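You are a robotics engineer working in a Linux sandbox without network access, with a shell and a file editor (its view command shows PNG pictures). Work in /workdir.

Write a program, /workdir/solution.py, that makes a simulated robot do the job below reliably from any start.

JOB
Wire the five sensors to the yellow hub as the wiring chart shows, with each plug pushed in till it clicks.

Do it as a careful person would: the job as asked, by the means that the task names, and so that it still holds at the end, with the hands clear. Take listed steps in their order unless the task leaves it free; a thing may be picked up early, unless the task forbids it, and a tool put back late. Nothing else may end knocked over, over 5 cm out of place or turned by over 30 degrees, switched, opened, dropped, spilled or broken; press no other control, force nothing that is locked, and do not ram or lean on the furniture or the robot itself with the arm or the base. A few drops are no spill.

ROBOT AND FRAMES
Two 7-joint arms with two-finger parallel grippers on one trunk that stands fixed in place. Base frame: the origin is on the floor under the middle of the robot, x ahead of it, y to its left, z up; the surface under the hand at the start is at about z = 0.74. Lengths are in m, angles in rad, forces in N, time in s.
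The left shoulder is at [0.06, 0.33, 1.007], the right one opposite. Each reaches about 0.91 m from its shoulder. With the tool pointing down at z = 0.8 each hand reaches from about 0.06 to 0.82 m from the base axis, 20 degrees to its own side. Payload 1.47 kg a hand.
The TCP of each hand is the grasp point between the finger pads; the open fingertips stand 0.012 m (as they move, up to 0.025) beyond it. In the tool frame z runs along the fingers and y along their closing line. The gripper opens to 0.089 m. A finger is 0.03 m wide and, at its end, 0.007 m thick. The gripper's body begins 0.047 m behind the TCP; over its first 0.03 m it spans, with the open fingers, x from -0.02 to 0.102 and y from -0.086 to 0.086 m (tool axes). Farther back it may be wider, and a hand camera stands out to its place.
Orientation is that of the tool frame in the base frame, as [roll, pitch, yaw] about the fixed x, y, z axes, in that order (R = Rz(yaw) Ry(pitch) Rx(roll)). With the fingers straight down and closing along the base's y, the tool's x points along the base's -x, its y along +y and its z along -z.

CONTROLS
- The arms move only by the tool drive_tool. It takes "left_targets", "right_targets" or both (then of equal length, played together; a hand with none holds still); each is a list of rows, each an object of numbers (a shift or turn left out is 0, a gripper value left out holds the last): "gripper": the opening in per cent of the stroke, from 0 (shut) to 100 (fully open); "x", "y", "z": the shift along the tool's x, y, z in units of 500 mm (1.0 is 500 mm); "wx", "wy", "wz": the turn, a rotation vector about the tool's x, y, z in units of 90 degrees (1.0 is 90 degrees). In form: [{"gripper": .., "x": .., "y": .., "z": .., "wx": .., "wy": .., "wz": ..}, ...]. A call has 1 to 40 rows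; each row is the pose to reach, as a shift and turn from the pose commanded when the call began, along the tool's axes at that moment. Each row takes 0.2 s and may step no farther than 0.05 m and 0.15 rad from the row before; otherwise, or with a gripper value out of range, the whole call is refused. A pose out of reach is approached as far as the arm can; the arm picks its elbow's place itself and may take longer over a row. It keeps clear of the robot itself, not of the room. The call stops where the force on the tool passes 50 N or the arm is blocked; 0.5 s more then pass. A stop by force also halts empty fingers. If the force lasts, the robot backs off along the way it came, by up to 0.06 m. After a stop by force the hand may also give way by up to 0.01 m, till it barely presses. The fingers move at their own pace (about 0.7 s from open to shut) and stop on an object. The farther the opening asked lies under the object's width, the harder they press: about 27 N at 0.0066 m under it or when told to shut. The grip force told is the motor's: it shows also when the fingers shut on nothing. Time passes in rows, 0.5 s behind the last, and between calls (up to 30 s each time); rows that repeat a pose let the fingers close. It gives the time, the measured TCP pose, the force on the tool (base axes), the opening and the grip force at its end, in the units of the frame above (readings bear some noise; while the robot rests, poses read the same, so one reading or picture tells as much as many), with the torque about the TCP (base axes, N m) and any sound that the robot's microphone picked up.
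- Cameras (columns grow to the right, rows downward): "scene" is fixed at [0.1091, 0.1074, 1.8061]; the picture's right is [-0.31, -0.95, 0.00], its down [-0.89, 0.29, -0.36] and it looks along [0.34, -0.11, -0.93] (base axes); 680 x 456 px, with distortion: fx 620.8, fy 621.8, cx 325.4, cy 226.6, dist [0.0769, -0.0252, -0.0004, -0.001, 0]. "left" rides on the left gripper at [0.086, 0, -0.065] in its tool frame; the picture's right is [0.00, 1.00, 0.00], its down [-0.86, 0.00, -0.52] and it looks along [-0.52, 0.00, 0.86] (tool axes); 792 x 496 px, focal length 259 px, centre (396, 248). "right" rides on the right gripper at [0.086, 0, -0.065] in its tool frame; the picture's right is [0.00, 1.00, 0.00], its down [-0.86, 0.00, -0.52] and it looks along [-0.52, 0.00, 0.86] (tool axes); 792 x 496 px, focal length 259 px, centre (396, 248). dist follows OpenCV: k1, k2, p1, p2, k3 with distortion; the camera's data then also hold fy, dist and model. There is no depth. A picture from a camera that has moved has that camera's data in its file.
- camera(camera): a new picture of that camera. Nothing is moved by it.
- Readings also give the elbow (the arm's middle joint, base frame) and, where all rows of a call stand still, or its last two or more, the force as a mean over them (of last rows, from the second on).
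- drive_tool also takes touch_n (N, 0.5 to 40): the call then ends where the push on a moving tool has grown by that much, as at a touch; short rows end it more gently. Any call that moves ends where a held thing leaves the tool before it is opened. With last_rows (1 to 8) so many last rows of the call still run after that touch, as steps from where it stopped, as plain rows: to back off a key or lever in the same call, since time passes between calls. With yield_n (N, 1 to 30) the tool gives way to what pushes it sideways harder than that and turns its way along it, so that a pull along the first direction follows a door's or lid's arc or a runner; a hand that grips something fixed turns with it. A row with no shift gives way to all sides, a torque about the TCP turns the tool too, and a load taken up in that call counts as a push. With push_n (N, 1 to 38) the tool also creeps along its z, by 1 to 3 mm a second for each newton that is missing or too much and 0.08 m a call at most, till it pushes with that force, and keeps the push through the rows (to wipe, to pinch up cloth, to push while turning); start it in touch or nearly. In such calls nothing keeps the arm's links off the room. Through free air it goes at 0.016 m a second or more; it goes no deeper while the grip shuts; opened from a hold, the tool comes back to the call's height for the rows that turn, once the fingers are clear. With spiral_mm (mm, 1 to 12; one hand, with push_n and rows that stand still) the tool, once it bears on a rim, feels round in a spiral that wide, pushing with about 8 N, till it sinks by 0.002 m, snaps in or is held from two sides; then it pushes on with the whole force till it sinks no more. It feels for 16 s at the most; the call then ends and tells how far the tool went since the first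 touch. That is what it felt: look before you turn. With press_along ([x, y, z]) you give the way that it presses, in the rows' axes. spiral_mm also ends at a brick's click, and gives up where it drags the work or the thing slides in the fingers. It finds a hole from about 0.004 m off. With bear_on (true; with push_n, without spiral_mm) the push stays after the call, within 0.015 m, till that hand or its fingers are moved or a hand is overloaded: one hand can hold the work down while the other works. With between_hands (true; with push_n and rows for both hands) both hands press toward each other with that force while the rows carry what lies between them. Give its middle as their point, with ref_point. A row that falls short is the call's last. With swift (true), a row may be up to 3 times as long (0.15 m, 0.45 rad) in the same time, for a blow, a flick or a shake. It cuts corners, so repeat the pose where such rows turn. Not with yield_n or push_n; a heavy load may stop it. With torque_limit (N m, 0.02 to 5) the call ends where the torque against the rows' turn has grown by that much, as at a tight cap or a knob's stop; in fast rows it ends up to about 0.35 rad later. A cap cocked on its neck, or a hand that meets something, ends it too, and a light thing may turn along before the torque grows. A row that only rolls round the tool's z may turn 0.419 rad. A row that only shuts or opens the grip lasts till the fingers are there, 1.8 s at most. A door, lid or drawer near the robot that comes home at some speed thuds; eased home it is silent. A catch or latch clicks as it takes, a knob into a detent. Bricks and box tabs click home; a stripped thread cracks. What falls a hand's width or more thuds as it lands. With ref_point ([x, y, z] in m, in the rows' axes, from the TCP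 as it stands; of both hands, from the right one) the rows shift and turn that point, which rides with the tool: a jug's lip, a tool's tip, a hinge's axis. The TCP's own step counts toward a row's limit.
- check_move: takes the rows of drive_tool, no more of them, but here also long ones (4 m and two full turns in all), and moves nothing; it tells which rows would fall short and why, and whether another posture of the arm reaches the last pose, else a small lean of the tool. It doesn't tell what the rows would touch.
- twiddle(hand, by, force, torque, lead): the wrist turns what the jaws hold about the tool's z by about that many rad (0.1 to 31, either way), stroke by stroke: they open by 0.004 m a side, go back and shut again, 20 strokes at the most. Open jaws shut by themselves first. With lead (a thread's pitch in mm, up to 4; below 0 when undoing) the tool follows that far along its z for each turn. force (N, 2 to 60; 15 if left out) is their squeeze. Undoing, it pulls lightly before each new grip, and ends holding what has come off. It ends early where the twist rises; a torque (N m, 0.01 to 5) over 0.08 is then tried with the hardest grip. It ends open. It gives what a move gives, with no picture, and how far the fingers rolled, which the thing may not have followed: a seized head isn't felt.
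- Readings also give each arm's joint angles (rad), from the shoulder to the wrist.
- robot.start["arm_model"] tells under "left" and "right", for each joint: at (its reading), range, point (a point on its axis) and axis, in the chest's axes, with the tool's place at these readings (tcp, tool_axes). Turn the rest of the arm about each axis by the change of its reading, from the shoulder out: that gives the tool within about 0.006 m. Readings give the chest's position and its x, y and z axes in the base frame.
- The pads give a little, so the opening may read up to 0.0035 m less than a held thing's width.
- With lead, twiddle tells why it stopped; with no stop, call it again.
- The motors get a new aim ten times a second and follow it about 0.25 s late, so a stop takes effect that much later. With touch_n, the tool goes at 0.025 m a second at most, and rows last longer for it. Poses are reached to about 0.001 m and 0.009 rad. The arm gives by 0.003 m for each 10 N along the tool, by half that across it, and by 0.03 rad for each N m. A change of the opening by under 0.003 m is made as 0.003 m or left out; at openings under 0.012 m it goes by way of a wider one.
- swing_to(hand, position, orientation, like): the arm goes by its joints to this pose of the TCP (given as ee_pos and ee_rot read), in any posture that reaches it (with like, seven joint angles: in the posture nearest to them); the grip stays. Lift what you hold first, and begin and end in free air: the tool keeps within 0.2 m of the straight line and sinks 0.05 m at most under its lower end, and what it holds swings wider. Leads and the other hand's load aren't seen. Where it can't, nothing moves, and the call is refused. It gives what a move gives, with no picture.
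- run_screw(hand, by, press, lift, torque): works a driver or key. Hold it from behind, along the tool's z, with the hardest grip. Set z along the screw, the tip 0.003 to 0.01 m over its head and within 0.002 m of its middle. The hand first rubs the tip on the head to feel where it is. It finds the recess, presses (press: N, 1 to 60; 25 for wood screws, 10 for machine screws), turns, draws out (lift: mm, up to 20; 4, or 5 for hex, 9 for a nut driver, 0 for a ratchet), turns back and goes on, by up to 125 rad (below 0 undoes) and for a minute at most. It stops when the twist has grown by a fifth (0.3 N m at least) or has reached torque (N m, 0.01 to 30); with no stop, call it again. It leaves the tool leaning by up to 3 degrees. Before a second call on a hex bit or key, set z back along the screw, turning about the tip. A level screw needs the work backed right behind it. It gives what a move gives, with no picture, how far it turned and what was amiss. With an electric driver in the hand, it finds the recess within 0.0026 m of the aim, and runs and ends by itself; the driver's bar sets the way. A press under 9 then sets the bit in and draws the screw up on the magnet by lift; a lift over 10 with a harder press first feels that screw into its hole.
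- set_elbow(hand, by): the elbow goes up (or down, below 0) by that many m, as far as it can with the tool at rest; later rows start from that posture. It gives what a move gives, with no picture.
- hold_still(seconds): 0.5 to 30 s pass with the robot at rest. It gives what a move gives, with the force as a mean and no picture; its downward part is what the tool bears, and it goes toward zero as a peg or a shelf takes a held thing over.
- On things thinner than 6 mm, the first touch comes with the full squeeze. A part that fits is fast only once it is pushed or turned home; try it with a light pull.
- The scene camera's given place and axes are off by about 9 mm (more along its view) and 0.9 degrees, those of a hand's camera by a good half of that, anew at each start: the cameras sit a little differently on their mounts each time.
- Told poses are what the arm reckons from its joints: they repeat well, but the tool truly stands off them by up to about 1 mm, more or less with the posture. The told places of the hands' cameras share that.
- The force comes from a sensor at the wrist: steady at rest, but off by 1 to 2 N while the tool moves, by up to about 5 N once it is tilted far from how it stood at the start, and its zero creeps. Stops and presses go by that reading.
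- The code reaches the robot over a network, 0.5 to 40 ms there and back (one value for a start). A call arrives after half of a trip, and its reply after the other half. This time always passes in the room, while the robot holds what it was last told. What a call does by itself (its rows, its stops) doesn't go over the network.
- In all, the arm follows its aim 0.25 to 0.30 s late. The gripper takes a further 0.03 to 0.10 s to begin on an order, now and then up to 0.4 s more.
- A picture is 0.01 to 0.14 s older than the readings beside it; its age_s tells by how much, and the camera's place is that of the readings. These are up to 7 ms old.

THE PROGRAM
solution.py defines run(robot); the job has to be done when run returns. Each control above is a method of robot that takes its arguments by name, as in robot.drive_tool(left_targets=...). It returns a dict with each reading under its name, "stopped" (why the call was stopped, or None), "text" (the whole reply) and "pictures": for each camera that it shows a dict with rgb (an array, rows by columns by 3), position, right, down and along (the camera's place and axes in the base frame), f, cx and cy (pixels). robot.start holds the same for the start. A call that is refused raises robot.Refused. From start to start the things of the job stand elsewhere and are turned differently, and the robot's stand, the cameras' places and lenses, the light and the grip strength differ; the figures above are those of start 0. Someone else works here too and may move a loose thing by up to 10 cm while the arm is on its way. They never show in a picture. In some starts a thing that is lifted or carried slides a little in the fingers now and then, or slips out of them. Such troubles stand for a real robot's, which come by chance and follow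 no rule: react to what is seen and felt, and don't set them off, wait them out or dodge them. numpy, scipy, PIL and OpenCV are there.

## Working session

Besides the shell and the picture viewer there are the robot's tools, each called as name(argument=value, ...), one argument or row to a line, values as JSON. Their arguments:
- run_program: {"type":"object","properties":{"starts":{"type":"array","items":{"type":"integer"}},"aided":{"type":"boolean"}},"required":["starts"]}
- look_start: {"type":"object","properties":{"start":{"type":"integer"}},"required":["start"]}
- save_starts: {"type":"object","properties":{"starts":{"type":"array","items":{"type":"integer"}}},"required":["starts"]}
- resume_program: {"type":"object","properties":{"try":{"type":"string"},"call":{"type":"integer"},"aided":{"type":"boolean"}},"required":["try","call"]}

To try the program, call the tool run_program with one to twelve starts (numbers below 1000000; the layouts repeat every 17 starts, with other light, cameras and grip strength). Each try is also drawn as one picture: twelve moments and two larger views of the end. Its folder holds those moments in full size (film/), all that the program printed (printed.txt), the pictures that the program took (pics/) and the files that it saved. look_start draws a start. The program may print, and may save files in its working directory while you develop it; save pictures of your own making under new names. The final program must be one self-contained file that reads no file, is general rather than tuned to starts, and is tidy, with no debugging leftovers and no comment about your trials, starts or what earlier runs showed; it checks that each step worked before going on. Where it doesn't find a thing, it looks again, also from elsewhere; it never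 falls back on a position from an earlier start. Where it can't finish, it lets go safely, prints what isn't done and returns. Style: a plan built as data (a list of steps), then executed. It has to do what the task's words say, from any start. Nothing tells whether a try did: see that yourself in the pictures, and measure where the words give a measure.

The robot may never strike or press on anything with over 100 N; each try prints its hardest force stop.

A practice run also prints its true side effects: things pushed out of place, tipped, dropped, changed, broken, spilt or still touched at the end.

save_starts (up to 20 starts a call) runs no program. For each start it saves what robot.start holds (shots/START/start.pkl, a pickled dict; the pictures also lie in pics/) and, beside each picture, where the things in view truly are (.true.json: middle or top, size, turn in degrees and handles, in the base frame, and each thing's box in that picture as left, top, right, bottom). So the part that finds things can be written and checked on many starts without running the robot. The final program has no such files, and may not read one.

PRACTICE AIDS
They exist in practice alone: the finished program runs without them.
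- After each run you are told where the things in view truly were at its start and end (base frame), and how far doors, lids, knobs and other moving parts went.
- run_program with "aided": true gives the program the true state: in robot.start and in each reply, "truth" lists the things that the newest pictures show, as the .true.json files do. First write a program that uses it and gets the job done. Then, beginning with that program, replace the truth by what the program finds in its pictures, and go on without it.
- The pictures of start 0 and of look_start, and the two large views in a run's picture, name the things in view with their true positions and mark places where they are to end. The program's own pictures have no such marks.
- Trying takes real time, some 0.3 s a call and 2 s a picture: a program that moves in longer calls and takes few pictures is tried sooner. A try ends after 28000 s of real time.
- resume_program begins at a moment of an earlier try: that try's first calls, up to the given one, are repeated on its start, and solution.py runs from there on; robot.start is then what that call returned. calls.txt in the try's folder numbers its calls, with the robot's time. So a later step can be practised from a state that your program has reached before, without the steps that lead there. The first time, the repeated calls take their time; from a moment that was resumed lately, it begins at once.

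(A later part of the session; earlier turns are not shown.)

```bash
cd /workdir/dev/src; cat f3_wiring.py g_run.py; cat z_head.py
```

```text
# ---------------------------------------------------------------- handling plugs

def tap_pattern():
    """Offsets along and across the heading at which to feel for a hole, the likeliest first."""
    i, j = grid(np.arange(-4, 5), np.arange(-3, 4)).T
    offsets = 0.0011 * np.column_stack([i + j % 2 / 2, j * np.sqrt(0.75)])
    return offsets[np.argsort(np.hypot(offsets[:, 0] / 1.4, offsets[:, 1]), kind="stable")[:31]]


class Insertion:
    """A held plug on its way into a socket."""

    def __init__(self, arm, heading, held, top):
        self.arm, self.heading, self.held, self.top = arm, heading, held, top
        self.since = len(arm.sounds)
        self.lean = angles(seat_pose(held, top, heading)[1])[1]
        self.zero = self.aim = None

    @property
    def tip(self):
        return self.arm.place + self.arm.axes @ self.held.tip

    @property
    def clicked(self):
        return self.arm.heard("snap", self.since)

    def press(self, load, rock=0.0):
        """One step toward pushing down with this load; the tip is held on its line, which gives way to side force."""
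        force, tip, axes = self.arm.read("force") - self.zero, self.tip, frame(self.heading, self.lean + rock)
        self.aim += 0.00012 * np.clip(force[:2], -4, 4)
        goal = np.r_[tip[:2] + 1.4 * (self.aim - tip[:2]), tip[2] - 0.00045 * np.clip(load - force[2], -7, 4.5)]
        self.arm.drive((goal - axes @ self.held.tip, axes))
        if not self.arm.holds_plug:
            raise Trouble("the plug has left the fingers")

    def find_hole(self):
        """Come down on the socket and tap around on its rim till the plug's nose sinks in."""
        self.arm.go(seat_pose(self.held, self.top + 0.005 * UP, self.heading), step=0.012)
        self.zero = self.arm.read("force")
        if not self.arm.shift(-0.015 * UP, step=0.0012, touch_n=2.5):
            raise Trouble("the plug met no socket")
        self.aim, rim = self.tip[:2], self.tip[2]
        for load in (4, 6):
            self.press(load)
        moves = np.diff(tap_pattern(), axis=0) @ level(self.heading + np.array([0, np.pi / 2]))
        for move in moves:
            if self.tip[2] < rim - 0.0015 or self.tip[2] < self.top[2] - 0.005:
                self.aim = self.tip[:2]
                return
            rim = max(rim, self.tip[2])
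            self.arm.shift(0.005 * UP, move + 0.005 * UP, move + 0.005 * UP, move + 0.002 * UP, move)
        raise Trouble("the plug did not find the hole")

    def push_home(self):
        pushes = [(load, 0) for load in (8, 11, 14, 17, 19, 21, 21, 21)] + [(20, rock) for rock in (-2, -4, 0, 2, 4, 0)]
        for load, rock in pushes:
            self.press(load, np.radians(rock))
            if self.clicked:
                return
        raise Trouble("the plug did not click")

    def run(self):
        try:
            self.find_hole()
            self.push_home()
        finally:
            if self.aim is not None and self.arm.holds_plug:
                for load in (4, 1) if self.clicked else (10, 4, 0, -3):
                    self.press(load)
            if not self.clicked:
                self.arm.shift(0.025 * UP, step=0.005)


@dataclass
class Wire:
    """One line of the chart: its two sockets, the side of the board whose lead is to join them, and that lead."""
    sockets: tuple
    side: int
    lead: Lead = None
    tried: list = field(default_factory=list)


class Wiring(Survey):
    """The steps that move plugs."""

    def is_filled(self, socket):
        return any(socket in lead.sockets for lead in self.leads)

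    def choose_lead(self, wire):
        """The unused lead nearest to the board, if possible on the wire's side of it and not tried in vain."""
        def cost(lead):
            y = np.mean([self.board.local(plug.middle)[1] for plug in lead.loose])
            return abs(y) + 0.3 * (y * wire.side < 0) + 0.04 * lead.failures

        if wire.lead is None or not set(wire.lead.sockets) & set(wire.sockets):
            wire.lead = min((lead for lead in self.leads if not lead.sockets), key=cost)
        return wire.lead

    def litter(self, lead, plug):
        """The covered spots of the table, without the plug's own."""
        own = lead.spots[plug.gaps(lead.spots, 0.1) > 0.0125]
        return np.vstack([own] + [other.spots for other in self.leads if other is not lead])

    def best_route(self, wire, socket):
        """The cheapest route, with those made dearer that are like ones tried in vain."""
        def cost(route):
            return route.cost + 8 * self.board.gap(route.plug.middle) + sum(map(route.resembles, wire.tried))

        lead = wire.lead
        options = [route for plug in lead.loose for route in routes(
            self.arms, self.board, lead, plug, socket, self.obstacles(but=plug), self.litter(lead, plug))]
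        route = min(options, key=cost, default=None)
        if route is None or np.isinf(route.cost):
            raise Trouble("no hand can get at the plug")
        wire.tried.append(replace(route, plug=replace(route.plug)))
        return route

    def pick_up(self, lead, route):
        """Take the plug in the light grip, or firmly where the fingers cannot get down far enough for that."""
        arm, plug, grasp = route.arm, route.plug, route.grasp
        place, axes = grasp.pose(plug)
        near = place + 0.04 * UP - 0.03 * axes[:, 2]
        self.travel(arm, arm.chain.within_reach(near[None], axes[None], route.q)[1][0])
        seen = closer_look(self.snap(arm), lead.hue, plug)
        if seen is None and grasp.part == "body":
            raise Trouble("the plug is not where it was seen")
        plug.move_to(seen or plug)
        place, axes = grasp.pose(plug)
        arm.go((place + 0.016 * UP, axes), opening=grasp.opening, step=0.012)
        if arm.drive((place, axes), step=0.002, touch_n=3):
            arm.shift(0.0005 * UP)
        for opening in (LIGHT, 0) if grasp.part == "body" else (0,):
            arm.grip(opening)
            if arm.holds_plug if grasp.part == "body" else arm.holds_something:
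                return in_tool(plug, arm.place, arm.axes)
        raise Trouble("the fingers did not close on the plug")

    def lay_down(self, arm, held, plug, stage, q, grasp):
        """Carry the held plug to a stage and set it on the table there."""
        axes = grasp.pose(stage)[1]
        start, place = arm.place + arm.axes @ held.middle, stage.middle - axes @ held.middle
        across = self.board.gap(np.linspace(start, stage.middle, 20)).min() < 0.015
        self.carry(arm, held, q, (place + 0.01 * UP, axes), 0.85 if across else TABLE + 0.03)
        arm.drive((place - 0.0005 * UP, axes), step=0.003, touch_n=4)
        plug.move_to(stage)

    def settle(self, arm, lead, plug, slant):
        """Tilt the lightly closed fingers to the slanted grasp, slide them down to the table and shut them.
        That lays the plug flat, so it is known how it lies in the hand; if it looks otherwise, it is gripped anew."""
        if arm.read("gripper_force") > 8:
            arm.grip(LIGHT)
        if slant < SLANT:
            arm.go(*[Grasp(tilt).pose(plug) for tilt in spread(slant, SLANT, 0.1)[1:]])
        for _ in range(3):
            if not arm.shift(-0.009 * UP, step=0.001, touch_n=4):
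                raise Trouble("the fingers did not come down on the table")
            table = (arm.place + arm.axes @ HEEL)[2]
            arm.grip(0)
            if not arm.holds_plug:
                raise Trouble("the plug slid out of the fingers")
            view = self.snap(arm)
            flat = Plug(plug.tip + np.clip(table - TABLE, -0.002, 0.002) * UP, plug.way)
            held = held_plug(view, lead.hue, in_tool(flat, arm.place, arm.axes))
            if held is not None and nose_excess(view, held) < 0.0018 and arm.read("width") < 0.0154:
                return held
            arm.grip(LIGHT + 0.004)
            arm.shift(0.0035 * UP)
            arm.grip(LIGHT)
        raise Trouble("the plug does not lie flat in the fingers")

    def take(self, wire, socket):
        """Get a plug of the wire's lead into the slanted grasp of a hand that can reach the socket."""
        for _ in range(3):
            self.find(wire.lead)
            route = self.best_route(wire, socket)
            arm, plug, held = route.arm, route.plug, self.pick_up(wire.lead, route)
            if route.stage is not None:
                self.lay_down(arm, held, plug, route.stage, route.stage_q, route.grasp)
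            if not route.lets_go:
                return arm, plug, self.settle(arm, wire.lead, plug, route.grasp.slant)
            self.let_go(arm)
        raise Trouble("the plug does not come to lie within reach")

    def let_go(self, arm):
        arm.grip(OPENING)
        arm.shift(0.03 * UP - 0.05 * arm.axes[:, 2], step=0.02)

    def hover(self, arm, lead, plug, held, socket):
        """Bring the plug over the socket and look at both. Returns the heading, the hold and the socket's top."""
        top = self.board.socket(socket)
        seats = seatings(arm, top, held, plug.at(0.12), self.obstacles(but=plug))
        if not len(seats):
            raise Trouble("the hand cannot stand the plug over its socket")
        best = (effort(arm.joints[None], seats.q)[0] + seats.cost).argmin()
        heading = HEADINGS[seats.index[best]]
        height = 0.86 if any(other.sockets for other in self.leads) else 0.82
        self.carry(arm, held, seats.q[best], seat_pose(held, top + 0.045 * UP, heading), height)
        view = self.snap(arm)
        held, hole = held_plug(view, lead.hue, held), socket_hole(view, top)
        if held is None or not 0.02 < (held.tip - HEEL) @ held.way < 0.039:
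            raise Trouble("the plug does not sit right in the fingers")
        return heading, held, top if hole is None else (top + hole) / 2

    def put_back(self, arm, held, plug):
        """Lay a plug that would not go in where it was taken from."""
        place, axes = Grasp().pose(plug)
        _, q, _ = arm.chain.postures(place[None], axes[None])
        if len(q):
            self.lay_down(arm, held, plug, plug, q[effort(arm.joints[None], q)[0].argmin()], Grasp())

    def plug_in(self, wire, socket, attempt):
        lead = self.choose_lead(wire)
        lead.failures += 1
        arm, plug, held = self.take(wire, socket)
        try:
            Insertion(arm, *self.hover(arm, lead, plug, held, socket)).run()
        except Trouble:
            if arm.holds_plug:
                self.put_back(arm, held, plug)
            raise
        lead.sockets.append(socket)
        lead.loose, lead.failures = [other for other in lead.loose if other is not plug] or [plug], 0
        wire.tried.clear()
        self.let_go(arm)

    def free_hands(self):
        """After a mishap: set down whatever a hand still holds, and draw the low hands back."""
        for arm in self.arms:
            if arm.holds_something and arm.place[2] > TABLE + 0.03:
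                arm.shift((TABLE + 0.03 - arm.place[2]) * UP, step=0.005, touch_n=3)
            if arm.holds_something or arm.place[2] < 0.9:
                self.let_go(arm)

    def inspect(self, attempt):
        """Look whether a socket that took its plug has lost it since."""
        views = self.look_twice(self.board.world([-0.055, 0, 0.79]), 0.24, np.pi + self.board.yaw)
        for lead in self.leads:
            for socket in lead.sockets[:]:
                top = self.board.socket(socket)
                if any(view.shows(top) and socket_hole(view, top, 0.3) is not None for view in views):
                    print(f"{socket_name(socket)} is empty again")
                    lead.sockets.remove(socket)

    def clear_hands(self, attempt):
        for arm in self.arms:
            self.park(arm)


# ---------------------------------------------------------------- the plan

ROUNDS = 4


@dataclass
class Step:
    """What to do and how often to try. The action raises Trouble when its check fails; where there is
    a test of whether the step's work stands, the step is left out while it does."""
    what: str
    action: callable
    stands: callable = None
    tries: int = 4


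def survey_plan(job):
    return [Step("find the board", job.find_board), Step("find the chart", job.find_chart),
            Step("measure the board", job.measure_board), Step("read the chart", job.read_chart),
            Step("find the leads", job.find_leads)]


def wiring_plan(job):
    """The chart's lines from the middle of the board outward, each served by a lead from its own side."""
    on_left = sum(job.board.local(lead.loose[0].middle)[1] > 0 for lead in job.leads)
    pairs = sorted(enumerate(job.ports), key=lambda pair: -SOCKETS[list(pair), 1].sum())
    sides = [1 if k < on_left else -1 for k in range(len(pairs))]
    wires = [Wire(tuple(sorted(pair, key=lambda s: -side * SOCKETS[s, 1])), side) for pair, side in zip(pairs, sides)]
    wires.sort(key=lambda wire: abs(SOCKETS[list(wire.sockets), 1].sum()))
    steps = [Step(f"plug the lead between {' and '.join(map(socket_name, wire.sockets))} into {socket_name(socket)}",
                  partial(job.plug_in, wire, socket), partial(job.is_filled, socket), tries=6)
             for wire in wires for socket in wire.sockets]
    return steps + [Step("inspect the sockets", job.inspect), Step("clear the hands", job.clear_hands)]


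def attempt(job, step):
    for number in range(step.tries):
        try:
            step.action(number)
            print(f"done: {step.what}")
            return True
        except Exception as trouble:
            print(f"{step.what}: {trouble}")
            with suppress(Trouble):
                job.free_hands()
    return False


def execute(job, plan, rounds):
    """Go through the plan, and again while some of its work does not stand. Returns the steps that are not done."""
    for _ in range(rounds):
        failed = [step for step in plan if not (step.stands and step.stands()) and not attempt(job, step)]
        undone = [step for step in plan if (not step.stands() if step.stands else step in failed)]
        if not undone:
            break
    return undone


def run(robot):
    job = Wiring(robot)
    for step in survey_plan(job):
        if not attempt(job, step):
            print(f"NOT DONE: {step.what}, and all of the wiring")
            return
    for step in execute(job, wiring_plan(job), ROUNDS):
        print(f"NOT DONE: {step.what}")
import time, pickle, traceback
np.set_printoptions(linewidth=220,suppress=True,precision=3)
_log=open('log.txt','w')
def log(*a): _log.write(' '.join(map(str,a))+'\n'); _log.flush()
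T0=time.time(); NS=[0]
_snap=Cell.snap
def snap(s,arm):
    import sys
    rep=s.robot.camera(camera=arm.side); NS[0]+=1; f=sys._getframe(1); tag=f.f_code.co_name+'<'+f.f_back.f_code.co_name
    if 'truth' in rep: s.readings['truth']=rep['truth']
    log(f"  pic {NS[0]} t={s.readings['clock']:.0f} wall={time.time()-T0:.0f}",tag,arm.side,arm.place,np.degrees(angles(arm.axes)).round(),'q',np.round(arm.joints,1))
    extra=dict(mount=arm.mount,cast=arm.cast,board=s.board and (s.board.x,s.board.y,s.board.yaw))
    pickle.dump((tag,arm.side,{k:v for k,v in rep['pictures'][arm.side].items() if k!='rgb'},{k:v for k,v in s.readings.items() if k not in('pictures','text','arm_model')}|extra),open(f'snap{NS[0]:03d}.pkl','wb'))
    return View(rep['pictures'][arm.side],(arm.place,arm.axes),arm.mount,arm.cast)
Cell.snap=snap
def print(*a):
    import sys,re
    log('>>',*[re.sub(r'plug the lead between .* into ','',str(x)) for x in a])
    e=sys.exc_info()[1]
    if e is not None and not isinstance(e,Trouble): log(traceback.format_exc())
NAMES=dict(yellow=-83,orange=-48,green=-145,purple=66.6,blue=126)
JOB=[None]
def cname(hue): return min(NAMES,key=lambda n:abs(wrap(hue-np.radians(NAMES[n]))))
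def tplugs(name=None): return [t for t in JOB[0].readings.get('truth',[]) if t['name'].endswith('plug') and (name is None or t['name'].startswith(name))]
def tnear(p):
    T=tplugs()
    return min(T,key=lambda t:np.linalg.norm(t['centre']-p)) if T else None
def ps(p): return f"[{p.at(0.0235)} h{np.degrees(bearing(p.way))%360:.0f} r{np.degrees(np.arcsin(p.way[2])):.0f} m{p.match:.2f}]"
def ts(t): return t and f"<{t['name'][:2]} {t['centre']} h{(t['yaw']-90)%360:.0f} t{t['tilt']}>"
_init=Cell.__init__
def init(s,robot): _init(s,robot); JOB[0]=s
Cell.__init__=init
NC=[0]; VERB=[None]
_call=Arm.call
def call(a,control,**k):
    r=_call(a,control,**k); NC[0]+=1
    st=r.get('stopped'); short='short' in r['text'] and 'short of' 
    if VERB[0]:
        top,heading,held=VERB[0]; B=np.column_stack([level(heading),level(heading+np.pi/2),UP]); tip=a.place+a.axes@held.tip; t=tnear(tip+0.0235*UP)
        tr=t and f"true {np.round((np.array(t['centre'])-0.0235*UP-top)@B*1e3)} tilt {t['tilt']}"
        opts={n:v for n,v in k.items() if n in('touch_n','yield_n','push_n','spiral_mm')}
        log(f"     t={r['clock']:.1f} {opts} tip {np.round((tip-top)@B*1e3,1)} {tr} lean {np.degrees(angles(a.axes)[1]):.1f} F {np.round(a.read('force')@B,1)} gf {a.read('gripper_force')} {r.get('heard') or ''} {(st or '')[:150] if 'spiral_mm' in k else ''}")
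    elif r.get('heard') or (st and 'touch_n' not in k): log('     !!',control,r.get('heard'),st)
    a.last=r
    return r
Arm.call=call
_go=Arm.go
def go(a,*poses,**k):
    try: _go(a,*poses,**k)
    except Trouble:
        log('     SHORT',a.place,poses[-1][0],np.degrees(angles(a.axes)),np.degrees(angles(poses[-1][1])),np.round(a.joints,2),a.last['text'][:500]); raise
Arm.go=go
def wrapm(cls,name,before=None,after=None):
    f=getattr(cls,name)
    def g(s,*a,**k):
        if before: before(s,*a,**k)
        r=f(s,*a,**k)
        if after: after(s,r,*a,**k)
        return r
    g.__name__=name; setattr(cls,name,g)
wrapm(Survey,'find',after=lambda s,r,lead:log('  found',cname(lead.hue),*[ps(p)+str(ts(tnear(p.at(0.0235)))) for p in lead.loose],len(lead.spots)))
wrapm(Wiring,'best_route',after=lambda s,r,lead,k:log(f'  route to {k}: cost {r.cost:.1f} {r.arm.side} s{np.degrees(r.grasp.slant):.0f}'+' FLIP'*r.grasp.flipped+(' '+r.grasp.part.upper())*(r.grasp.part!='body')+' ASIDE'*bool(r.grasp.aside)+' LETGO'*r.lets_go,ps(r.plug),r.stage and ('stage '+ps(r.stage))))
_ne=nose_excess
def nose_excess(view,held):
    e=_ne(view,held); t=tnear(view.tool[0]+view.tool[1]@held.at(0.0235)); log(f"  nose {e*1e3:.1f} s={(held.tip-HEEL)@held.way*1e3:.1f}",t and t['tilt']); return e
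def _closed(s,held,arm,lead,plug,slant):
    p=Plug(arm.place+arm.axes@held.tip,arm.axes@held.way); t=tnear(p.at(0.0235)); B=np.column_stack([level(bearing(p.way)),level(bearing(p.way)+np.pi/2),UP])
    log(f"  closed w={arm.read('width')} gf={arm.read('gripper_force')}  z {p.tip[2]:.4f}",t and (t['name'][:2],t['tilt']),t and np.round((t['centre']-p.at(0.0235))@B*1e3,1))
wrapm(Wiring,'settle',after=_closed); wrapm(Wiring,'pick_up',after=lambda s,r,lead,route:route.stage and _closed(s,r,route.arm,0,0,0))
def _hov(s,r,arm,lead,plug,held,socket):
    heading,h2,top=r; B=np.column_stack([level(heading),level(heading+np.pi/2),UP])
    log(f"  hover socket {socket} heading {np.degrees(heading):.0f} slide {(held.tip-h2.tip)@held.way*1e3:.1f} hole {(top-s.board.socket(socket))@B*1e3}")
wrapm(Wiring,'hover',after=_hov)
_ins=Insertion.run
def insert(s):
    VERB[0]=s.top,s.heading,s.held
    n=NC[0]; t=tnear(s.tip)
    try: _ins(s)
    finally:
        VERB[0]=None; B=np.column_stack([level(s.heading),level(s.heading+np.pi/2)])
        log('  insert calls',NC[0]-n,'tilt',t and t['tilt'],'aim',s.aim is not None and np.round((s.aim-s.top[:2])@B[:2]*1e3,1),f"t={s.arm.readings['clock']:.0f}")
Insertion.run=insert
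_run=run
ROUNDS=2
def run(robot):
    try: _run(robot)
    except Exception: log(traceback.format_exc())
    log('END',JOB[0].readings['clock'],[(cname(l.hue),l.sockets) for l in JOB[0].leads])
    robot.camera(camera='scene')
```

```bash
cd /workdir/dev; cat src/d2_board.py src/d3_chart.py | head -220; cat h.py lg.sh f.sh build.sh; ls /workdir /workdir/runs | head -100
```

```text
# ---------------------------------------------------------------- finding the board

YELLOW = np.radians(-84)


def rough_board(views):
    """The board's pose from the yellow bar of its hub, or None."""
    step = 0.004
    xs, ys = np.arange(0.25, 1.0, step), np.arange(-0.6, 0.6, step)
    points = grid(xs, ys, [HUB[4] - 0.003]).reshape(len(xs), len(ys), 3)
    yellow = np.max([view.sample(view.coloured(YELLOW), points) for view in views], axis=0)
    u, v = np.mgrid[-50:51, -50:51] * step
    best = 0.3, None
    for yaw in np.radians(np.arange(-50, 51, 2)):
        a, b = np.abs(u * np.cos(yaw) + v * np.sin(yaw)), np.abs(v * np.cos(yaw) - u * np.sin(yaw))
        bar, around = (a < 0.028) & (b < 0.135), (a < 0.06) & (b < 0.17) & ((a > 0.036) | (b > 0.143))
        fit = cv2.filter2D(yellow, -1, (bar / bar.sum() - around / around.sum()).astype(np.float32))
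        i, j = np.unravel_index(fit.argmax(), fit.shape)
        if fit[i, j] > best[0]:
            best = fit[i, j], Board(xs[i] + 0.012 * np.cos(yaw), ys[j] + 0.012 * np.sin(yaw), yaw)
    return best[1]


def label_shifts(view, board, slack):
    """Where each dark label shows, as a shift from its expected place; NaN for those not found."""
    step, (ahead, left, _) = 0.001, turn(board.yaw * UP).T
    fits = []
    for middle, halves in zip(board.world(LABELS), LABEL_HALVES):
        n, m = (round(half / step) for half in halves)
        image, points = view.patch(view.red, middle, ahead, left, ((n + 36) * step, (m + 36) * step), step)
        image = cv2.morphologyEx(np.log(image + 15), cv2.MORPH_OPEN, np.ones((5, 5)))
        u, v = np.mgrid[-n - 4:n + 5, -m - 4:m + 5]
        out = np.maximum(np.abs(u) - n, np.abs(v) - m)
        contrasts = []
        for side in (u >= n - 3, -u >= n - 3, v >= m - 3, -v >= m - 3):
            outer = side & (out > 0) & (out < 4) & ((np.abs(u) <= n) | (np.abs(v) <= m))
            inner = side & (out < 0) & (out > -3)
            kernel = (outer / outer.sum() - inner / inner.sum()).astype(np.float32)
            contrasts.append(cv2.matchTemplate(image, kernel, cv2.TM_CCORR))
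        whole = cv2.erode(view.shows(points).astype(np.uint8), np.ones(u.shape, np.uint8))[n + 4:-n - 4, m + 4:-m - 4]
        fits.append(np.maximum(np.mean(contrasts, 0) + np.min(contrasts, 0), 0) * whole)
    votes = sum(cv2.GaussianBlur(cv2.dilate(np.minimum(fit, 1.5), np.ones((slack, slack))), (0, 0), 2) for fit in fits)
    cells = np.moveaxis(np.indices(votes.shape), 0, -1)
    near = np.linalg.norm(cells - cells.reshape(-1, 2)[votes.argmax()], axis=2) <= slack
    shifts = np.full((len(fits), 3), np.nan)
    for shift, fit in zip(shifts, fits):
        if (fit * near).max() > 0.4:
            shift[:] = (cells.reshape(-1, 2)[(fit * near).argmax()] - 32) * step @ np.array([ahead, left])
    return shifts


def label_pixels(view, board, slack):
    """The pixel of each label's middle, from its four edges; NaN for those not found."""
    step, reach, (ahead, left, _) = 0.00025, 0.003, turn(board.yaw * UP).T
    pixels, rim = np.full((len(LABELS), 2), np.nan), 28
    for pixel, middle, halves in zip(pixels, board.world(LABELS) + label_shifts(view, board, slack), LABEL_HALVES):
        if np.isnan(middle[0]):
            continue
        image, points = view.patch(view.red, middle, ahead, left, np.add(halves, 0.005), step)
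        profiles = np.percentile(image[:, rim:-rim], 15, axis=1), np.percentile(image[rim:-rim], 30, axis=0)
        sides = [edge(sign * profile, step, sign * half, reach, 0.0005)
                 for profile, half in zip(profiles, halves) for sign in (-1, 1)]
        if None in sides or not view.shows(points[16:-16, 16:-16]).all():
            continue
        sides = np.reshape(sides, (2, 2))
        if (np.abs(sides[:, 1] - sides[:, 0] - np.multiply(2, halves)) < [0.003, 0.005]).all():
            pixel[:] = view.project(middle + sides.mean(1) @ np.array([ahead, left]))
    return pixels


FINGER_CORNERS = np.array([(FINGER_HALF, -0.0517, 0.0101), (FINGER_HALF, 0.0517, 0.0101)])  # of the open hand


def finger_pixels(views):
    """The pixels of the open fingers' outer corners, from the brightest that the views show around them."""
    view, brightest = views[0], np.max([view.red for view in views], axis=0)
    place, axes = view.tool
    pixels, step = np.full((2, 2), np.nan), 0.0001
    for pixel, corner in zip(pixels, FINGER_CORNERS):
        middle, onward, outward = place + axes @ corner, axes[:, 2], axes[:, 1] * np.sign(corner[1])
        image, _ = view.patch(brightest, middle, onward, outward, (0.01, 0.01), step)
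        end = edge(image[:, 50:80].mean(1), step, 0, 0.005, 0.0004)
        if end is not None:
            row = round(100 + end / step)
            side = edge(image[row - 40:row - 15].mean(0), step, 0, 0.003, 0.0004)
            if side is not None:
                pixel[:] = view.project(middle + end * onward + side * outward)
    return pixels


def calibrate(views, board):
    """The board's pose and each hand camera's mount from lists of views, one list a hand; None if in doubt."""
    shots = [(hand, view) for hand, own in enumerate(views) for view in own]
    x = np.r_[board.x, board.y, board.yaw, np.zeros(12 + 3 * len(shots))]

    def mounted(x):
        return [view.remount(x[3 + 6 * hand:9 + 6 * hand]) for hand, view in shots]

    def misses(x):
        marks = Board(*x[:3]).world(LABELS)
        parts = [view.project(marks + slip) - seen for view, slip, seen in zip(mounted(x), x[15:].reshape(-1, 3), labels)]
        parts += [(own[0].project(own[0].tool[0] + FINGER_CORNERS @ own[0].tool[1].T) - seen) / 2
                  for own, seen in zip(views, fingers)]
        priors = x[3:15] / np.tile([0.005, 0.005, 0.01, 0.01, 0.01, 0.01], 2), x[15:] / 0.0005
        return np.concatenate([np.nan_to_num(np.vstack(parts).ravel()) / 0.2, *priors])

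    fingers = np.full((2, 2, 2), np.nan)
    for slack in (13, 9, 7):
        labels = np.array([label_pixels(view, Board(*x[:3]), slack) for view in mounted(x)])
        if slack < 9:
            fingers = [finger_pixels(own) for own in views]
        x = least_squares(misses, x, loss="soft_l1", x_scale=0.001).x
    agree = (np.abs(misses(x)[:labels.size]).reshape(labels.shape) < 4).all(2) & np.isfinite(labels[..., 0])
    hands = np.array([hand for hand, _ in shots])
    if min(agree[hands == hand].sum() for hand in (0, 1)) < 12:
        return None
    return Board(*x[:3]), x[3:15].reshape(2, 6)


# ---------------------------------------------------------------- finding and reading the chart

SHEET = (0.21, 0.316)  # half its width, and its length up the slope
SHEET_LEAN = np.radians(34)
LINES = 0.0485 + 0.0395 * np.arange(5)


def on_sheet(pose, across, upward):
    """Points of the sheet; its pose is the x and y of the middle of its lower edge, and its yaw."""
    pose = np.asarray(pose)[..., None, :]
    back, foot = level(pose[..., 2]), pose * [1, 1, 0] + TABLE * UP
    slope = back * np.sin(SHEET_LEAN) + UP * np.cos(SHEET_LEAN)
    return foot + np.asarray(across)[:, None] * np.cross(back, UP) + np.asarray(upward)[:, None] * slope


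def ink(image, size):
    """How much darker each pixel is than the paper around it."""
    return 1 - (image + 10) / (cv2.morphologyEx(image, cv2.MORPH_CLOSE, np.ones((size, size))) + 10)


def chart_pose(view, board):
    """The pose at which the sheet's five lines of word, arrow and digit fit the picture, or None."""
    shaft = spread(-0.045, 0.075, 0.03)
    groups = [(shaft, [0], 1), (shaft, [-0.011, 0.011], -1), ([0.086], [-0.002, 0.002], 0.3), ([0.108, 0.155], [0], -0.4),
              ([0.122, 0.13], [-0.008, 0.008], 0.3), ([-0.17, -0.155, -0.14], [-0.006, 0.006], 0.3), ([-0.062], [0], -0.2)]
    marks = [(x, line + dy, weight / len(xs) / len(dys) / 5) for xs, dys, weight in groups
             for x in xs for dy in dys for line in LINES]
    marks += [(x, line, -0.2 / len(shaft)) for x in shaft for line in (2 * LINES[0] - LINES[1], 2 * LINES[4] - LINES[3])]
    across, upward, weights = np.array(marks).T
    dark = ink(view.red, 11)
    poses = [board.x, board.y, board.yaw] + grid(spread(0.02, 0.36, 0.005), spread(-0.27, 0.27, 0.02), spread(-0.7, 0.7, 0.05))

    def score(blur):
        image = cv2.GaussianBlur(dark, (0, 0), blur)
        return lambda poses: view.sample(image, on_sheet(poses, across, upward)) @ weights

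    fine = score(1.0)
    fits = [climb(fine, pose, [0.003, 0.008, 0.03]) for pose in poses[np.argsort(-score(2.0)(poses))[:100]]]
    pose, match = max(fits, key=lambda fit: fit[1])
    return pose if match > 0.2 else None


def chart_balls(pose):
    return np.pad(on_sheet(pose, *grid(spread(-SHEET[0], SHEET[0], 0.02), spread(0, SHEET[1], 0.02)).T), ((0, 0), (0, 1)))


def lettering(strokes):
    """The writing in a picture of strokes, cut to its box and brought to a standard size, level and contrast."""
    count, parts, stats, _ = cv2.connectedComponentsWithStats((strokes > 0.5 * np.percentile(strokes, 99)).astype(np.uint8))
    tall = np.flatnonzero((stats[:, 3] > 0.42 * len(strokes)) & (stats[:, 3] < len(strokes)) & (np.arange(count) > 0))
    x, y, width, height = cv2.boundingRect(np.isin(parts, tall).astype(np.uint8))
    if not width:
        return np.zeros(24 * 96)
    image = cv2.GaussianBlur(cv2.resize(strokes[y:y + height, x:x + width], (96, 24)), (0, 0), 1.2).ravel()
    return unit(image - image.mean())


def chart_ports(view, pose, board_views, board):
    """For each sensor, the socket of the port that the chart gives it; None if that is in doubt."""
    foot, right, slope = on_sheet(pose, [0, 1, 0], [0, 0, 1])
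    written = [lettering(ink(view.patch(view.red, on_sheet(pose, [x], [line])[0], foot - slope, right - foot,
                                        (0.021, half), 0.0005)[0], 31))
               for x, half in ((-0.13, 0.074), (0.13, 0.028)) for line in LINES]
    ahead, left, _ = turn(board.yaw * UP).T
    likeness = np.full((10, 10), -1.0)
    for seen in board_views:
        for k, (middle, halves) in enumerate(zip(board.world(LABELS), LABEL_HALVES)):
            image, points = seen.patch(seen.white, middle, -ahead, -left, np.subtract(halves, 0.0008), 0.00025)
            if seen.shows(points).all():
                likeness[k] = np.maximum(likeness[k], written @ lettering(image - np.percentile(image, 10)))
    orders = []
    for block in (likeness[:5, :5], likeness[5:, 5:]):
        lines = linear_sum_assignment(-block)[1]
        if np.sum((block.argmax(1) == lines) & (block.max(1) > 0.7)) < 4:
            return None
        orders.append(lines)
    return 5 + np.argsort(orders[1])[orders[0]]


import pickle,json,time,os,glob,sys
for _f in sorted(glob.glob('/workdir/dev/src/[a-g]*_*.py')): exec(compile(open(_f).read(),_f,'exec'))
np.set_printoptions(linewidth=220,suppress=True,precision=3)
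import vis
def truth(i):
    T={}
    for n in ('scene','left','right'):
        for t in json.load(open(f'/workdir/shots/{i%17}/pics/000_{n}.true.json'))['things']: T[(t['name'],tuple(t['centre']))]=t
    return list(T.values())
BOARDS={0:(.545,-.05),1:(.595,0),2:(.595,-.15),3:(.695,0),4:(.595,0),5:(.595,-.05),6:(.695,0),7:(.595,0),8:(.695,0),9:(.645,-.1),10:(.645,-.15),11:(.545,-.05),12:(.695,-.1),13:(.595,-.1),14:(.745,-.15),15:(.695,-.1),16:(.595,-.1)}
from ds import snaps
HUES=dict(yellow=-83,orange=-48,green=-145,purple=66.6,blue=126)
def num(run): return int(run.split('start')[1])
def runs(n): return sorted(glob.glob(f'/workdir/runs/{n}_start*'),key=num)
def views(run):
    for tag,side,c,r in snaps(run):
        tool=np.array(r[side+'_ee_pos']),Rotation.from_euler('xyz',r[side+'_ee_rot']).as_matrix()
        yield tag,View(c,tool,r['mount'],r['cast']),r['board'] and Board(*r['board']),r
def pic(run,n):
    """snapshot number n (1-based) of a run folder such as '020_start54'"""
    run='/workdir/runs/'+run; F=sorted((f for f in glob.glob(run+'/pics/*.png') if 'scene' not in f and '/000_' not in f),key=lambda f:int(os.path.basename(f).split('_')[0]))
    tag,side,c,r=pickle.load(open(f'{run}/snap{n:03d}.pkl','rb')); p=vis.load(F[n-1]); assert np.allclose(p['position'],c['position'],atol=1e-3)
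    tool=np.array(r[side+'_ee_pos']),Rotation.from_euler('xyz',r[side+'_ee_rot']).as_matrix()
    v=View(dict(c,rgb=p['rgb']),tool,r['mount'],r['cast']); v.r=r; v.tag=tag; v.board=r['board'] and Board(*r['board']); v.file=F[n-1]
    return v
def u8(a,f=1): return cv2.resize(np.clip(a,0,255).astype(np.uint8),None,fx=f,fy=f,interpolation=cv2.INTER_CUBIC if f>1 else cv2.INTER_AREA)
def lab(im,t): cv2.putText(im,str(t),(5,18),0,0.55,(255,0,0),2); return im
#!/bin/bash
# lg.sh run start : condensed log
grep -v "  pic\|NOT DONE\|     t=\|^left_\|^right\|^chest" /workdir/runs/$1_start$2/log.txt | sed -n '6,$p' | sed 's/from the left//; s/ 0.747\]/]/g; s/, 0.74[78]\]/]/g; s/ r0 / /g' | cut -c1-${3:-170}
#!/bin/bash
# f.sh run start pattern before after [width]
grep -v "^     t=\|^left_\|^right\|^chest\| look_twice<" /workdir/runs/$1_start$2/log.txt | grep -B$4 -A$5 -m${7:-3} "$3" | sed 's/ 0.747\]/]/g; s/, 0.74[78]\]/]/g; s/ r0 / /g; s/wall=[0-9]* //; s/look<look_twice/L/; s/ q \[.* \([-0-9.]\+\) *\]$/ j\1/; s/  */ /g; s/ from the left//' | cut -c1-${6:-150}
#!/bin/bash
# usage: build.sh tail.py  -> /workdir/solution.py
cd /workdir/dev/src; cat [a-g]*_*.py "$@" > /workdir/solution.py; python3 -m py_compile /workdir/solution.py && wc -l /workdir/solution.py; rm -rf /workdir/__pycache__
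/workdir:
dev
pics
runs
shots
solution.py
start0
tmp

/workdir/runs:
002_start1
003_start0
004_start0
005_start0
006_start0
007_start0
008_start10
008_start13
008_start14
008_start2
008_start5
008_start7
009_start0
009_start1
009_start11
009_start12
009_start15
009_start16
009_start3
009_start4
009_start6
009_start8
009_start9
010_start0
010_start13
010_start3
011_start0
011_start10
011_start12
011_start13
011_start15
011_start2
011_start6
011_start7
012_start1
013_start34
013_start35
013_start36
013_start37
013_start39
013_start43
013_start44
013_start46
013_start48
013_start50
014_start0
014_start13
014_start3
014_start9
015_start0
015_start1
015_start13
015_start2
015_start3
016_start1
016_start13
016_start5
017_start0
017_start13
017_start3
017_start9
018_start1
018_start6
019_start13
019_start14
019_start2
019_start3
019_start9
020_start52
020_start54
020_start55
020_start56
020_start57
020_start58
020_start59
020_start60
020_start61
020_start63
020_start65
020_start66
```

```bash
cd /workdir/dev; d=$(ls -d ../*/020_start57* | head -1); echo $d; grep -n "hover socket 1\|hover socket 4\|did not\|insert calls" $d/log.txt | head -60
```

```text
../runs/020_start57
42:  insert calls 17 tilt 0 aim [-1.2  0.3] t=83
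66:  insert calls 3 tilt 1 aim False t=166
73:>> sensor 4 from the left: the fingers did not close on the plug
107:  insert calls 23 tilt 2 aim [-0.4 -0.2] t=252
142:  insert calls 22 tilt 2 aim [-1.3 -0.3] t=327
170:  insert calls 15 tilt 0 aim [ 0.3 -0.9] t=385
200:  insert calls 14 tilt 5 aim [1.2 1.2] t=445
239:  insert calls 27 tilt 1 aim [-1.8 -0.5] t=508
278:  insert calls 26 tilt 1 aim [-1.4 -1.1] t=574
290:  hover socket 1 heading 290 slide 0.0 hole [ 0.752 -0.274  0.   ]
330:  insert calls 39 tilt 2 aim [-0.2 -0.2] t=666
331:>> sensor 2 from the left: the plug did not find the hole
342:  hover socket 1 heading 250 slide -0.5 hole [0.572 1.06  0.   ]
382:  insert calls 39 tilt 1 aim [-0.4 -1.1] t=772
383:>> sensor 2 from the left: the plug did not find the hole
403:  hover socket 1 heading 250 slide -0.2 hole [1.204 1.077 0.   ]
449:  insert calls 45 tilt 0 aim [3.  0.1] t=907
450:>> sensor 2 from the left: the plug did not click
461:  hover socket 1 heading 250 slide 0.5 hole [0.316 0.009 0.   ]
501:  insert calls 39 tilt 2 aim [ 0.8 -0. ] t=991
502:>> sensor 2 from the left: the plug did not find the hole
514:  hover socket 1 heading 290 slide 0.4 hole [0.675 0.393 0.   ]
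554:  insert calls 39 tilt 9 aim [-0.  -0.5] t=1092
555:>> sensor 2 from the left: the plug did not find the hole
565:  hover socket 4 heading 70 slide 2.3 hole [-0.615 -0.649  0.   ]
605:  insert calls 39 tilt 1 aim [-1.9  0.5] t=1174
606:>> sensor 5 from the left: the plug did not click
616:  hover socket 4 heading 70 slide 1.2 hole [ 1.495 -0.307  0.   ]
634:  insert calls 17 tilt 1 aim [-1.1 -0.3] t=1233
661:  insert calls 15 tilt 1 aim [-0.   0.2] t=1287
718:  insert calls 21 tilt 1 aim [-1.4 -0.5] t=1443
732:  hover socket 1 heading 290 slide 0.6 hole [ 1.777 -0.966  0.   ]
764:  insert calls 31 tilt 9 aim [-0.6  1.6] t=1520
```

```bash
cd /workdir/runs/020_start57; sed -n '205,240p;280,345p' log.txt | cut -c1-170
```

```text
  route to 7: cost 2.4 left s60 [[0.465 0.364 0.747] h152 r0 m0.92] None
  pic 50 t=465 wall=1010 pick_up<g left [0.504 0.343 0.825] [152.  60.] q [ 0.4  1.  -0.4  1.2 -0.1  2.   2.7]
  pic 51 t=472 wall=1021 settle<g left [0.481 0.356 0.766] [153.  60.] q [ 0.4  1.  -0.4  1.4 -0.1  1.8  2.7]
  nose -0.0 s=27.4 90
  closed w=0.0149 gf=20.8  z 0.7474 ('or', 90) [-0.2  0.5 -0.4]
  pic 52 t=477 wall=1033 hover<g left [0.676 0.005 0.869] [160. -30.] q [ 0.9  0.7 -0.5  1.7  0.5  0.4  3. ]
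  hover socket 7 heading 160 slide -0.1 hole [-0.077 -0.666  0.   ]
     t=478.1 {} tip [-0.  -0.2  4.3] true [-0. -0.  5.] tilt 1 lean -30.1 F [-0.6 -0.4  0.8] gf 20.7  
     t=480.4 {'touch_n': 2.5} tip [-0.2  0.  -2.4] true [-0. -0. -2.] tilt 1 lean -30.1 F [-1.1  0.   1. ] gf 20.8  
     t=481.2 {} tip [-0.2  0.1 -2.4] true [-0. -0. -2.] tilt 0 lean -30.3 F [-1.5  1.1  2.7] gf 21.2  
     t=481.9 {} tip [-0.3 -0.1 -3.1] true [-0. -0. -3.] tilt 0 lean -30.4 F [1.  0.2 4.5] gf 21.3  
     t=483.5 {} tip [-0.7 -0.1 -2.5] true [-1. -0. -2.] tilt 1 lean -30.1 F [3.8 0.4 4.3] gf 21.0  
     t=485.0 {} tip [-0.6 -0.1 -2.8] true [-0. -0. -3.] tilt 0 lean -30.5 F [-0.4  0.5  3.9] gf 21.1  
     t=486.6 {} tip [-0.6 -0.5 -3. ] true [-0. -0. -3.] tilt 1 lean -30.1 F [3.4 0.4 4.8] gf 20.6  
     t=488.1 {} tip [-0.8  0.1 -3. ] true [-1. -0. -3.] tilt 1 lean -30.2 F [ 2.3 -1.8  3.5] gf 21.2  
     t=489.6 {} tip [-0.1 -0.1 -2.7] true [-0. -0. -2.] tilt 0 lean -30.3 F [ 0.8 -0.   3. ] gf 20.8  
     t=491.2 {} tip [-0.1 -0.  -2.9] true [-0. -0. -3.] tilt 0 lean -30.3 F [ 0.6 -1.   3.5] gf 20.8  
     t=492.7 {} tip [-1.   0.  -3.4] true [-1. -0. -3.] tilt 2 lean -30.0 F [ 3.2 -0.2  4.4] gf 20.1  
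     t=494.3 {} tip [-1.7 -0.2 -3.2] true [-1. -0. -3.] tilt 3 lean -30.1 F [ 2.4 -0.8  3.7] gf 20.8  
     t=495.8 {} tip [ 0.5 -1.  -1. ] true [ 1. -1. -1.] tilt 3 lean -30.3 F [ 2.  -0.3  5.1] gf 20.8  
     t=497.4 {} tip [ 0.6  0.7 -1.2] true [ 1.  0. -1.] tilt 3 lean -30.3 F [ 1.8 -0.7  6. ] gf 20.7  
     t=498.9 {} tip [-1.8  0.  -3.5] true [-1. -0. -3.] tilt 3 lean -30.1 F [ 2.1 -0.4  4. ] gf 19.8  
     t=499.7 {} tip [-1.7  0.1 -4.1] true [-1.  1. -3.] tilt 4 lean -29.9 F [ 2.7 -0.2  5.2] gf 21.2  
     t=500.4 {} tip [-1.6 -0.1 -5.8] true [-1. -0. -5.] tilt 3 lean -30.4 F [1.3 0.6 4.6] gf 20.6  
     t=501.1 {} tip [-1.7 -0.1 -6.1] true [-1. -0. -5.] tilt 3 lean -30.7 F [ 1.7 -0.6  7. ] gf 20.5  
     t=501.9 {} tip [-1.6 -0.1 -6.2] true [-1.  1. -6.] tilt 3 lean -30.4 F [ 0.  -0.3  8.3] gf 20.9  
     t=502.6 {} tip [-1.7 -0.2 -6.4] true [-1.  1. -6.] tilt 3 lean -30.3 F [-4.7 -0.6  7.6] gf 21.1  
     t=503.4 {} tip [-1.7 -0.2 -6.6] true [-1. -0. -6.] tilt 3 lean -30.3 F [-2.8 -0.7 10.1] gf 21.0  
     t=504.1 {} tip [-1.6 -0.1 -7.3] true [-1.  1. -7.] tilt 3 lean -30.1 F [-3.  -1.8 12.4] gf 21.4  
     t=504.9 {} tip [-1.8 -0.  -7.6] true [-1. -0. -7.] tilt 3 lean -30.4 F [-1.5 -1.7 13.9] gf 20.6  
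     t=505.6 {} tip [-1.7 -0.1 -8. ] true [-0. -0. -8.] tilt 1 lean -32.3 F [-2.1 -1.6 15.2] gf 21.0  
     t=506.4 {} tip [ -1.7  -0.2 -12. ] true [ -0.  -0. -11.] tilt 0 lean -33.9 F [-2.  -1.4 13.3] gf 20.3 snap 
     t=507.1 {} tip [ -0.5  -0.1 -12.3] true [ -0.  -0. -11.] tilt 1 lean -30.1 F [ 0.7 -0.9 11.2] gf 20.3  
     t=507.9 {} tip [ -0.4  -0.2 -12.3] true [ -0.  -0. -11.] tilt 1 lean -29.8 F [-0.6 -0.3  7.2] gf 20.8  
  insert calls 27 tilt 1 aim [-1.8 -0.5] t=508
>> done: port 3
  pic 58 t=579 wall=1288 look<look_twice left [0.597 0.495 0.987] [160.   0.] q [ 0.1  0.3 -0.5  1.6  0.2  1.3  2.4]
  pic 59 t=581 wall=1290 look_twice<rescan left [0.556 0.382 0.987] [160.   0.] q [ 0.3  0.1 -0.4  1.9  0.   1.2  2.7]
  found yellow [[0.677 0.24  0.747] h113 r0 m0.72]<ye [0.677, 0.239, 0.748] h110 t88> 286
  route to 1: cost 3.5 left s0 [[0.677 0.24  0.747] h113 r0 m0.72] stage [[0.585 0.313 0.747] h120 r0 m1.00]
  pic 60 t=586 wall=1299 pick_up<g left [0.673 0.249 0.842] [114.   0.] q [ 0.3  0.6 -0.3  1.5  0.2  1.   2. ]
  closed w=0.0149 gf=2.3  z 0.7475 ('ye', 88) [-1.6  0.4  0.5]
  pic 61 t=600 wall=1325 settle<g left [0.594 0.298 0.765] [120.  60.] q [ 0.6  1.3 -0.5  0.9 -0.2  1.8  2.3]
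  nose -0.4 s=24.7 90
  closed w=0.0149 gf=24.1  z 0.7474 ('ye', 90) [-0.2  0.4 -0.4]
  pic 62 t=610 wall=1354 hover<g left [0.591 0.05  0.873] [-70. -30.] q [ 0.6  1.  -0.   0.8 -0.3  1.8 -0.6]
  hover socket 1 heading 290 slide 0.0 hole [ 0.752 -0.274  0.   ]
     t=612.4 {} tip [-0.5 -1.1  3.8] true [ 0. -2.  5.] tilt 1 lean -29.8 F [0.1 0.3 0.9] gf 23.8  
     t=613.7 {'touch_n': 2.5} tip [-0.4 -0.9  2.9] true [-1. -1.  4.] tilt 1 lean -29.8 F [0.2 0.7 1.5] gf 24.1  
     t=614.7 {} tip [-1.8  0.   2.4] true [-1. -0.  3.] tilt 1 lean -29.4 F [-0.1  1.6  4.3] gf 23.9  
     t=615.5 {} tip [ 1.5 -1.   2.3] true [ 1. -1.  3.] tilt 1 lean -29.6 F [0.4 1.4 3.8] gf 24.2  
     t=617.0 {} tip [ 0.1 -1.1  2.2] true [ 0. -1.  3.] tilt 1 lean -29.5 F [0.7 1.9 4.4] gf 24.0  
     t=618.5 {} tip [ 2.9 -1.8  2.3] true [ 3. -2.  3.] tilt 1 lean -29.5 F [ 0.3 -0.3  3.6] gf 23.6  
     t=620.1 {} tip [ 1.1 -3.   2.4] true [ 1. -3.  3.] tilt 1 lean -29.6 F [-0.3  0.1  4.3] gf 23.6  
     t=621.6 {} tip [ 1.3 -0.7  2.2] true [ 2. -0.  3.] tilt 1 lean -29.5 F [-0.1 -0.5  4.2] gf 23.9  
     t=623.2 {} tip [ 2.6 -3.   2.4] true [ 3. -3.  3.] tilt 1 lean -29.5 F [ 0.5 -0.3  4.2] gf 23.9  
     t=624.7 {} tip [ 2.3 -0.6  2.5] true [ 3. -1.  3.] tilt 1 lean -29.5 F [ 0.4 -0.6  4.3] gf 24.1  
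     t=626.3 {} tip [ 0.4 -1.6  2.4] true [ 0. -2.  3.] tilt 1 lean -29.5 F [0.2 1.7 5.1] gf 23.1  
     t=627.8 {} tip [-0.6 -1.   2.5] true [-1. -1.  3.] tilt 1 lean -29.5 F [ 0.3 -0.6  4.7] gf 23.7  
     t=629.4 {} tip [ 3.4 -1.8  2.3] true [ 3. -2.  3.] tilt 1 lean -29.5 F [0.9 1.5 3.5] gf 23.9  
     t=630.9 {} tip [ 3.4 -1.3  2.3] true [ 4. -1.  3.] tilt 1 lean -29.5 F [ 0.5 -0.1  4.1] gf 23.6  
     t=632.5 {} tip [-0.8 -0.1  2.3] true [-1. -1.  3.] tilt 1 lean -29.5 F [0.4 1.9 5.1] gf 23.9  
     t=634.0 {} tip [ 3.7 -2.   2.3] true [ 4. -2.  3.] tilt 1 lean -29.5 F [ 0.7 -0.1  4.1] gf 23.8  
     t=635.5 {} tip [ 1.9 -3.9  2.6] true [ 3. -4.  4.] tilt 1 lean -29.6 F [0.  0.1 4. ] gf 23.6  
     t=637.1 {} tip [ 1.8 -0.   2.1] true [ 2. -0.  3.] tilt 1 lean -29.5 F [ 0.4 -0.4  5.2] gf 23.8  
     t=638.6 {} tip [ 0.6 -4.2  2.3] true [ 0. -4.  3.] tilt 1 lean -29.6 F [-0.4 -0.5  5.2] gf 24.6  
     t=640.2 {} tip [0.7 0.2 2.6] true [ 1. -0.  3.] tilt 1 lean -29.6 F [ 0.  -0.2  3.8] gf 24.3  
     t=641.7 {} tip [ 3.4 -4.4  2.2] true [ 3. -4.  3.] tilt 1 lean -29.5 F [ 0.4 -0.3  4.7] gf 23.7  
     t=643.2 {} tip [2.8 0.1 2.1] true [3. 0. 3.] tilt 1 lean -29.6 F [ 0.1 -0.4  3.9] gf 24.2  
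     t=644.8 {} tip [-1.3 -3.2  2.4] true [-2. -4.  3.] tilt 1 lean -29.6 F [0.  0.1 4.9] gf 24.4  
     t=646.4 {} tip [-1.5 -1.   2.3] true [-2. -1.  3.] tilt 1 lean -29.6 F [-0.3 -0.4  5. ] gf 24.0  
     t=647.9 {} tip [ 4.4 -3.4  2.1] true [ 5. -4.  3.] tilt 1 lean -29.5 F [ 0.2 -0.3  3.7] gf 24.0  
     t=649.4 {} tip [ 4.5 -1.4  2. ] true [ 5. -1.  3.] tilt 1 lean -29.5 F [ 0.  -0.8  5. ] gf 24.1  
     t=651.0 {} tip [-1.9 -2.   2.3] true [-2. -2.  3.] tilt 1 lean -29.6 F [-0.6 -0.7  4.1] gf 23.8  
     t=652.5 {} tip [ 5.6 -2.1  2.3] true [ 5. -3.  3.] tilt 1 lean -29.5 F [ 0.4 -1.1  5. ] gf 23.9  
     t=654.1 {} tip [-0.8 -3.9  2.4] true [-1. -4.  4.] tilt 1 lean -29.6 F [-0.6 -0.3  4.5] gf 24.4  
     t=655.6 {} tip [-0.3 -0.   2.4] true [-0.  0.  3.] tilt 1 lean -29.5 F [0.4 0.3 3.8] gf 23.7  
     t=657.2 {} tip [ 4.  -4.   2.5] true [ 3. -4.  3.] tilt 1 lean -29.5 F [ 0.2 -0.1  3.5] gf 23.6  
     t=658.7 {} tip [ 4.3 -0.4  1.6] true [ 5. -1.  3.] tilt 1 lean -29.5 F [ 1.5 -0.5  3.8] gf 23.9  
     t=660.2 {} tip [ 1.  -5.1  2.3] true [ 1. -6.  3.] tilt 1 lean -29.5 F [ 0.5 -0.2  3.5] gf 23.7  
     t=661.8 {} tip [1.5 0.4 2.2] true [1. 1. 3.] tilt 1 lean -29.5 F [ 0.4 -0.1  3.8] gf 23.7  
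     t=662.5 {} tip [-0.9 -0.1  1.7] true [-1. -1.  3.] tilt 1 lean -29.5 F [0.9 2.3 6.2] gf 23.6  
     t=663.3 {} tip [-1.3 -0.6  1.9] true [-1. -1.  3.] tilt 0 lean -29.9 F [0.7 2.  4.9] gf 24.5  
     t=664.0 {} tip [ 0.  -0.6  1.9] true [ 0. -1.  3.] tilt 0 lean -29.8 F [0.8 1.1 3.5] gf 24.0  
     t=664.8 {} tip [-0.8 -0.8  2.3] true [-1. -1.  4.] tilt 1 lean -29.5 F [0.5 0.3 1.4] gf 24.0  
     t=666.5 {} tip [ 0.  -0.4 27.4] true [-1. -1. 29.] tilt 1 lean -29.3 F [-0.1  0.6 -0.2] gf 23.8  
  insert calls 39 tilt 2 aim [-0.2 -0.2] t=666
>> sensor 2 from the left: the plug did not find the hole
  pic 63 t=683 wall=1589 look<look_twice left [0.619 0.276 0.988] [160.  -0.] q [ 0.4  0.3 -0.4  1.6  0.1  1.2  2.8]
  pic 64 t=684 wall=1592 look_twice<rescan left [0.66  0.388 0.988] [160.  -0.] q [ 0.2  0.5 -0.4  1.4  0.2  1.3  2.6]
  found yellow [[0.612 0.282 0.747] h61 r0 m0.88]<ye [0.611, 0.281, 0.748] h61 t90> 228
  route to 1: cost 3.5 left s0 [[0.612 0.282 0.747] h61 r0 m0.88] stage [[0.615 0.374 0.747] h80 r0 m1.00]
  pic 65 t=692 wall=1606 pick_up<g left [0.616 0.289 0.841] [61.  0.] q [ 0.3  0.5 -0.3  1.8  0.2  0.9  1. ]
  closed w=0.0149 gf=2.0  z 0.7475 ('ye', 90) [-0.8 -0.5 -0.5]
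  pic 66 t=706 wall=1644 settle<g left [0.611 0.357 0.766] [80. 60.] q [ 1.1  1.1 -0.9  1.9 -0.3  0.8  2.1]
  nose -0.9 s=23.9 90
  closed w=0.0149 gf=21.0  z 0.7475 ('ye', 90) [-0.2  0.4 -0.5]
  pic 67 t=716 wall=1680 hover<g left [0.578 0.051 0.872] [-110.  -30.] q [ 0.8  0.6 -0.2  1.5 -0.4  1.2 -1.1]
  hover socket 1 heading 250 slide -0.5 hole [0.572 1.06  0.   ]
     t=717.5 {} tip [-0.2 -0.5  3.6] true [-0. -1.  5.] tilt 1 lean -30.0 F [-0.4  0.4  0.6] gf 20.9  
     t=718.7 {'touch_n': 2.5} tip [-0.3 -0.7  2.6] true [-0. -1.  4.] tilt 1 lean -30.1 F [-0.3  0.6  1. ] gf 21.4  
     t=719.5 {} tip [ 0.1 -0.4  2.3] true [-0. -1.  3.] tilt 1 lean -30.1 F [-0.1  0.1  3.6] gf 21.0  
```

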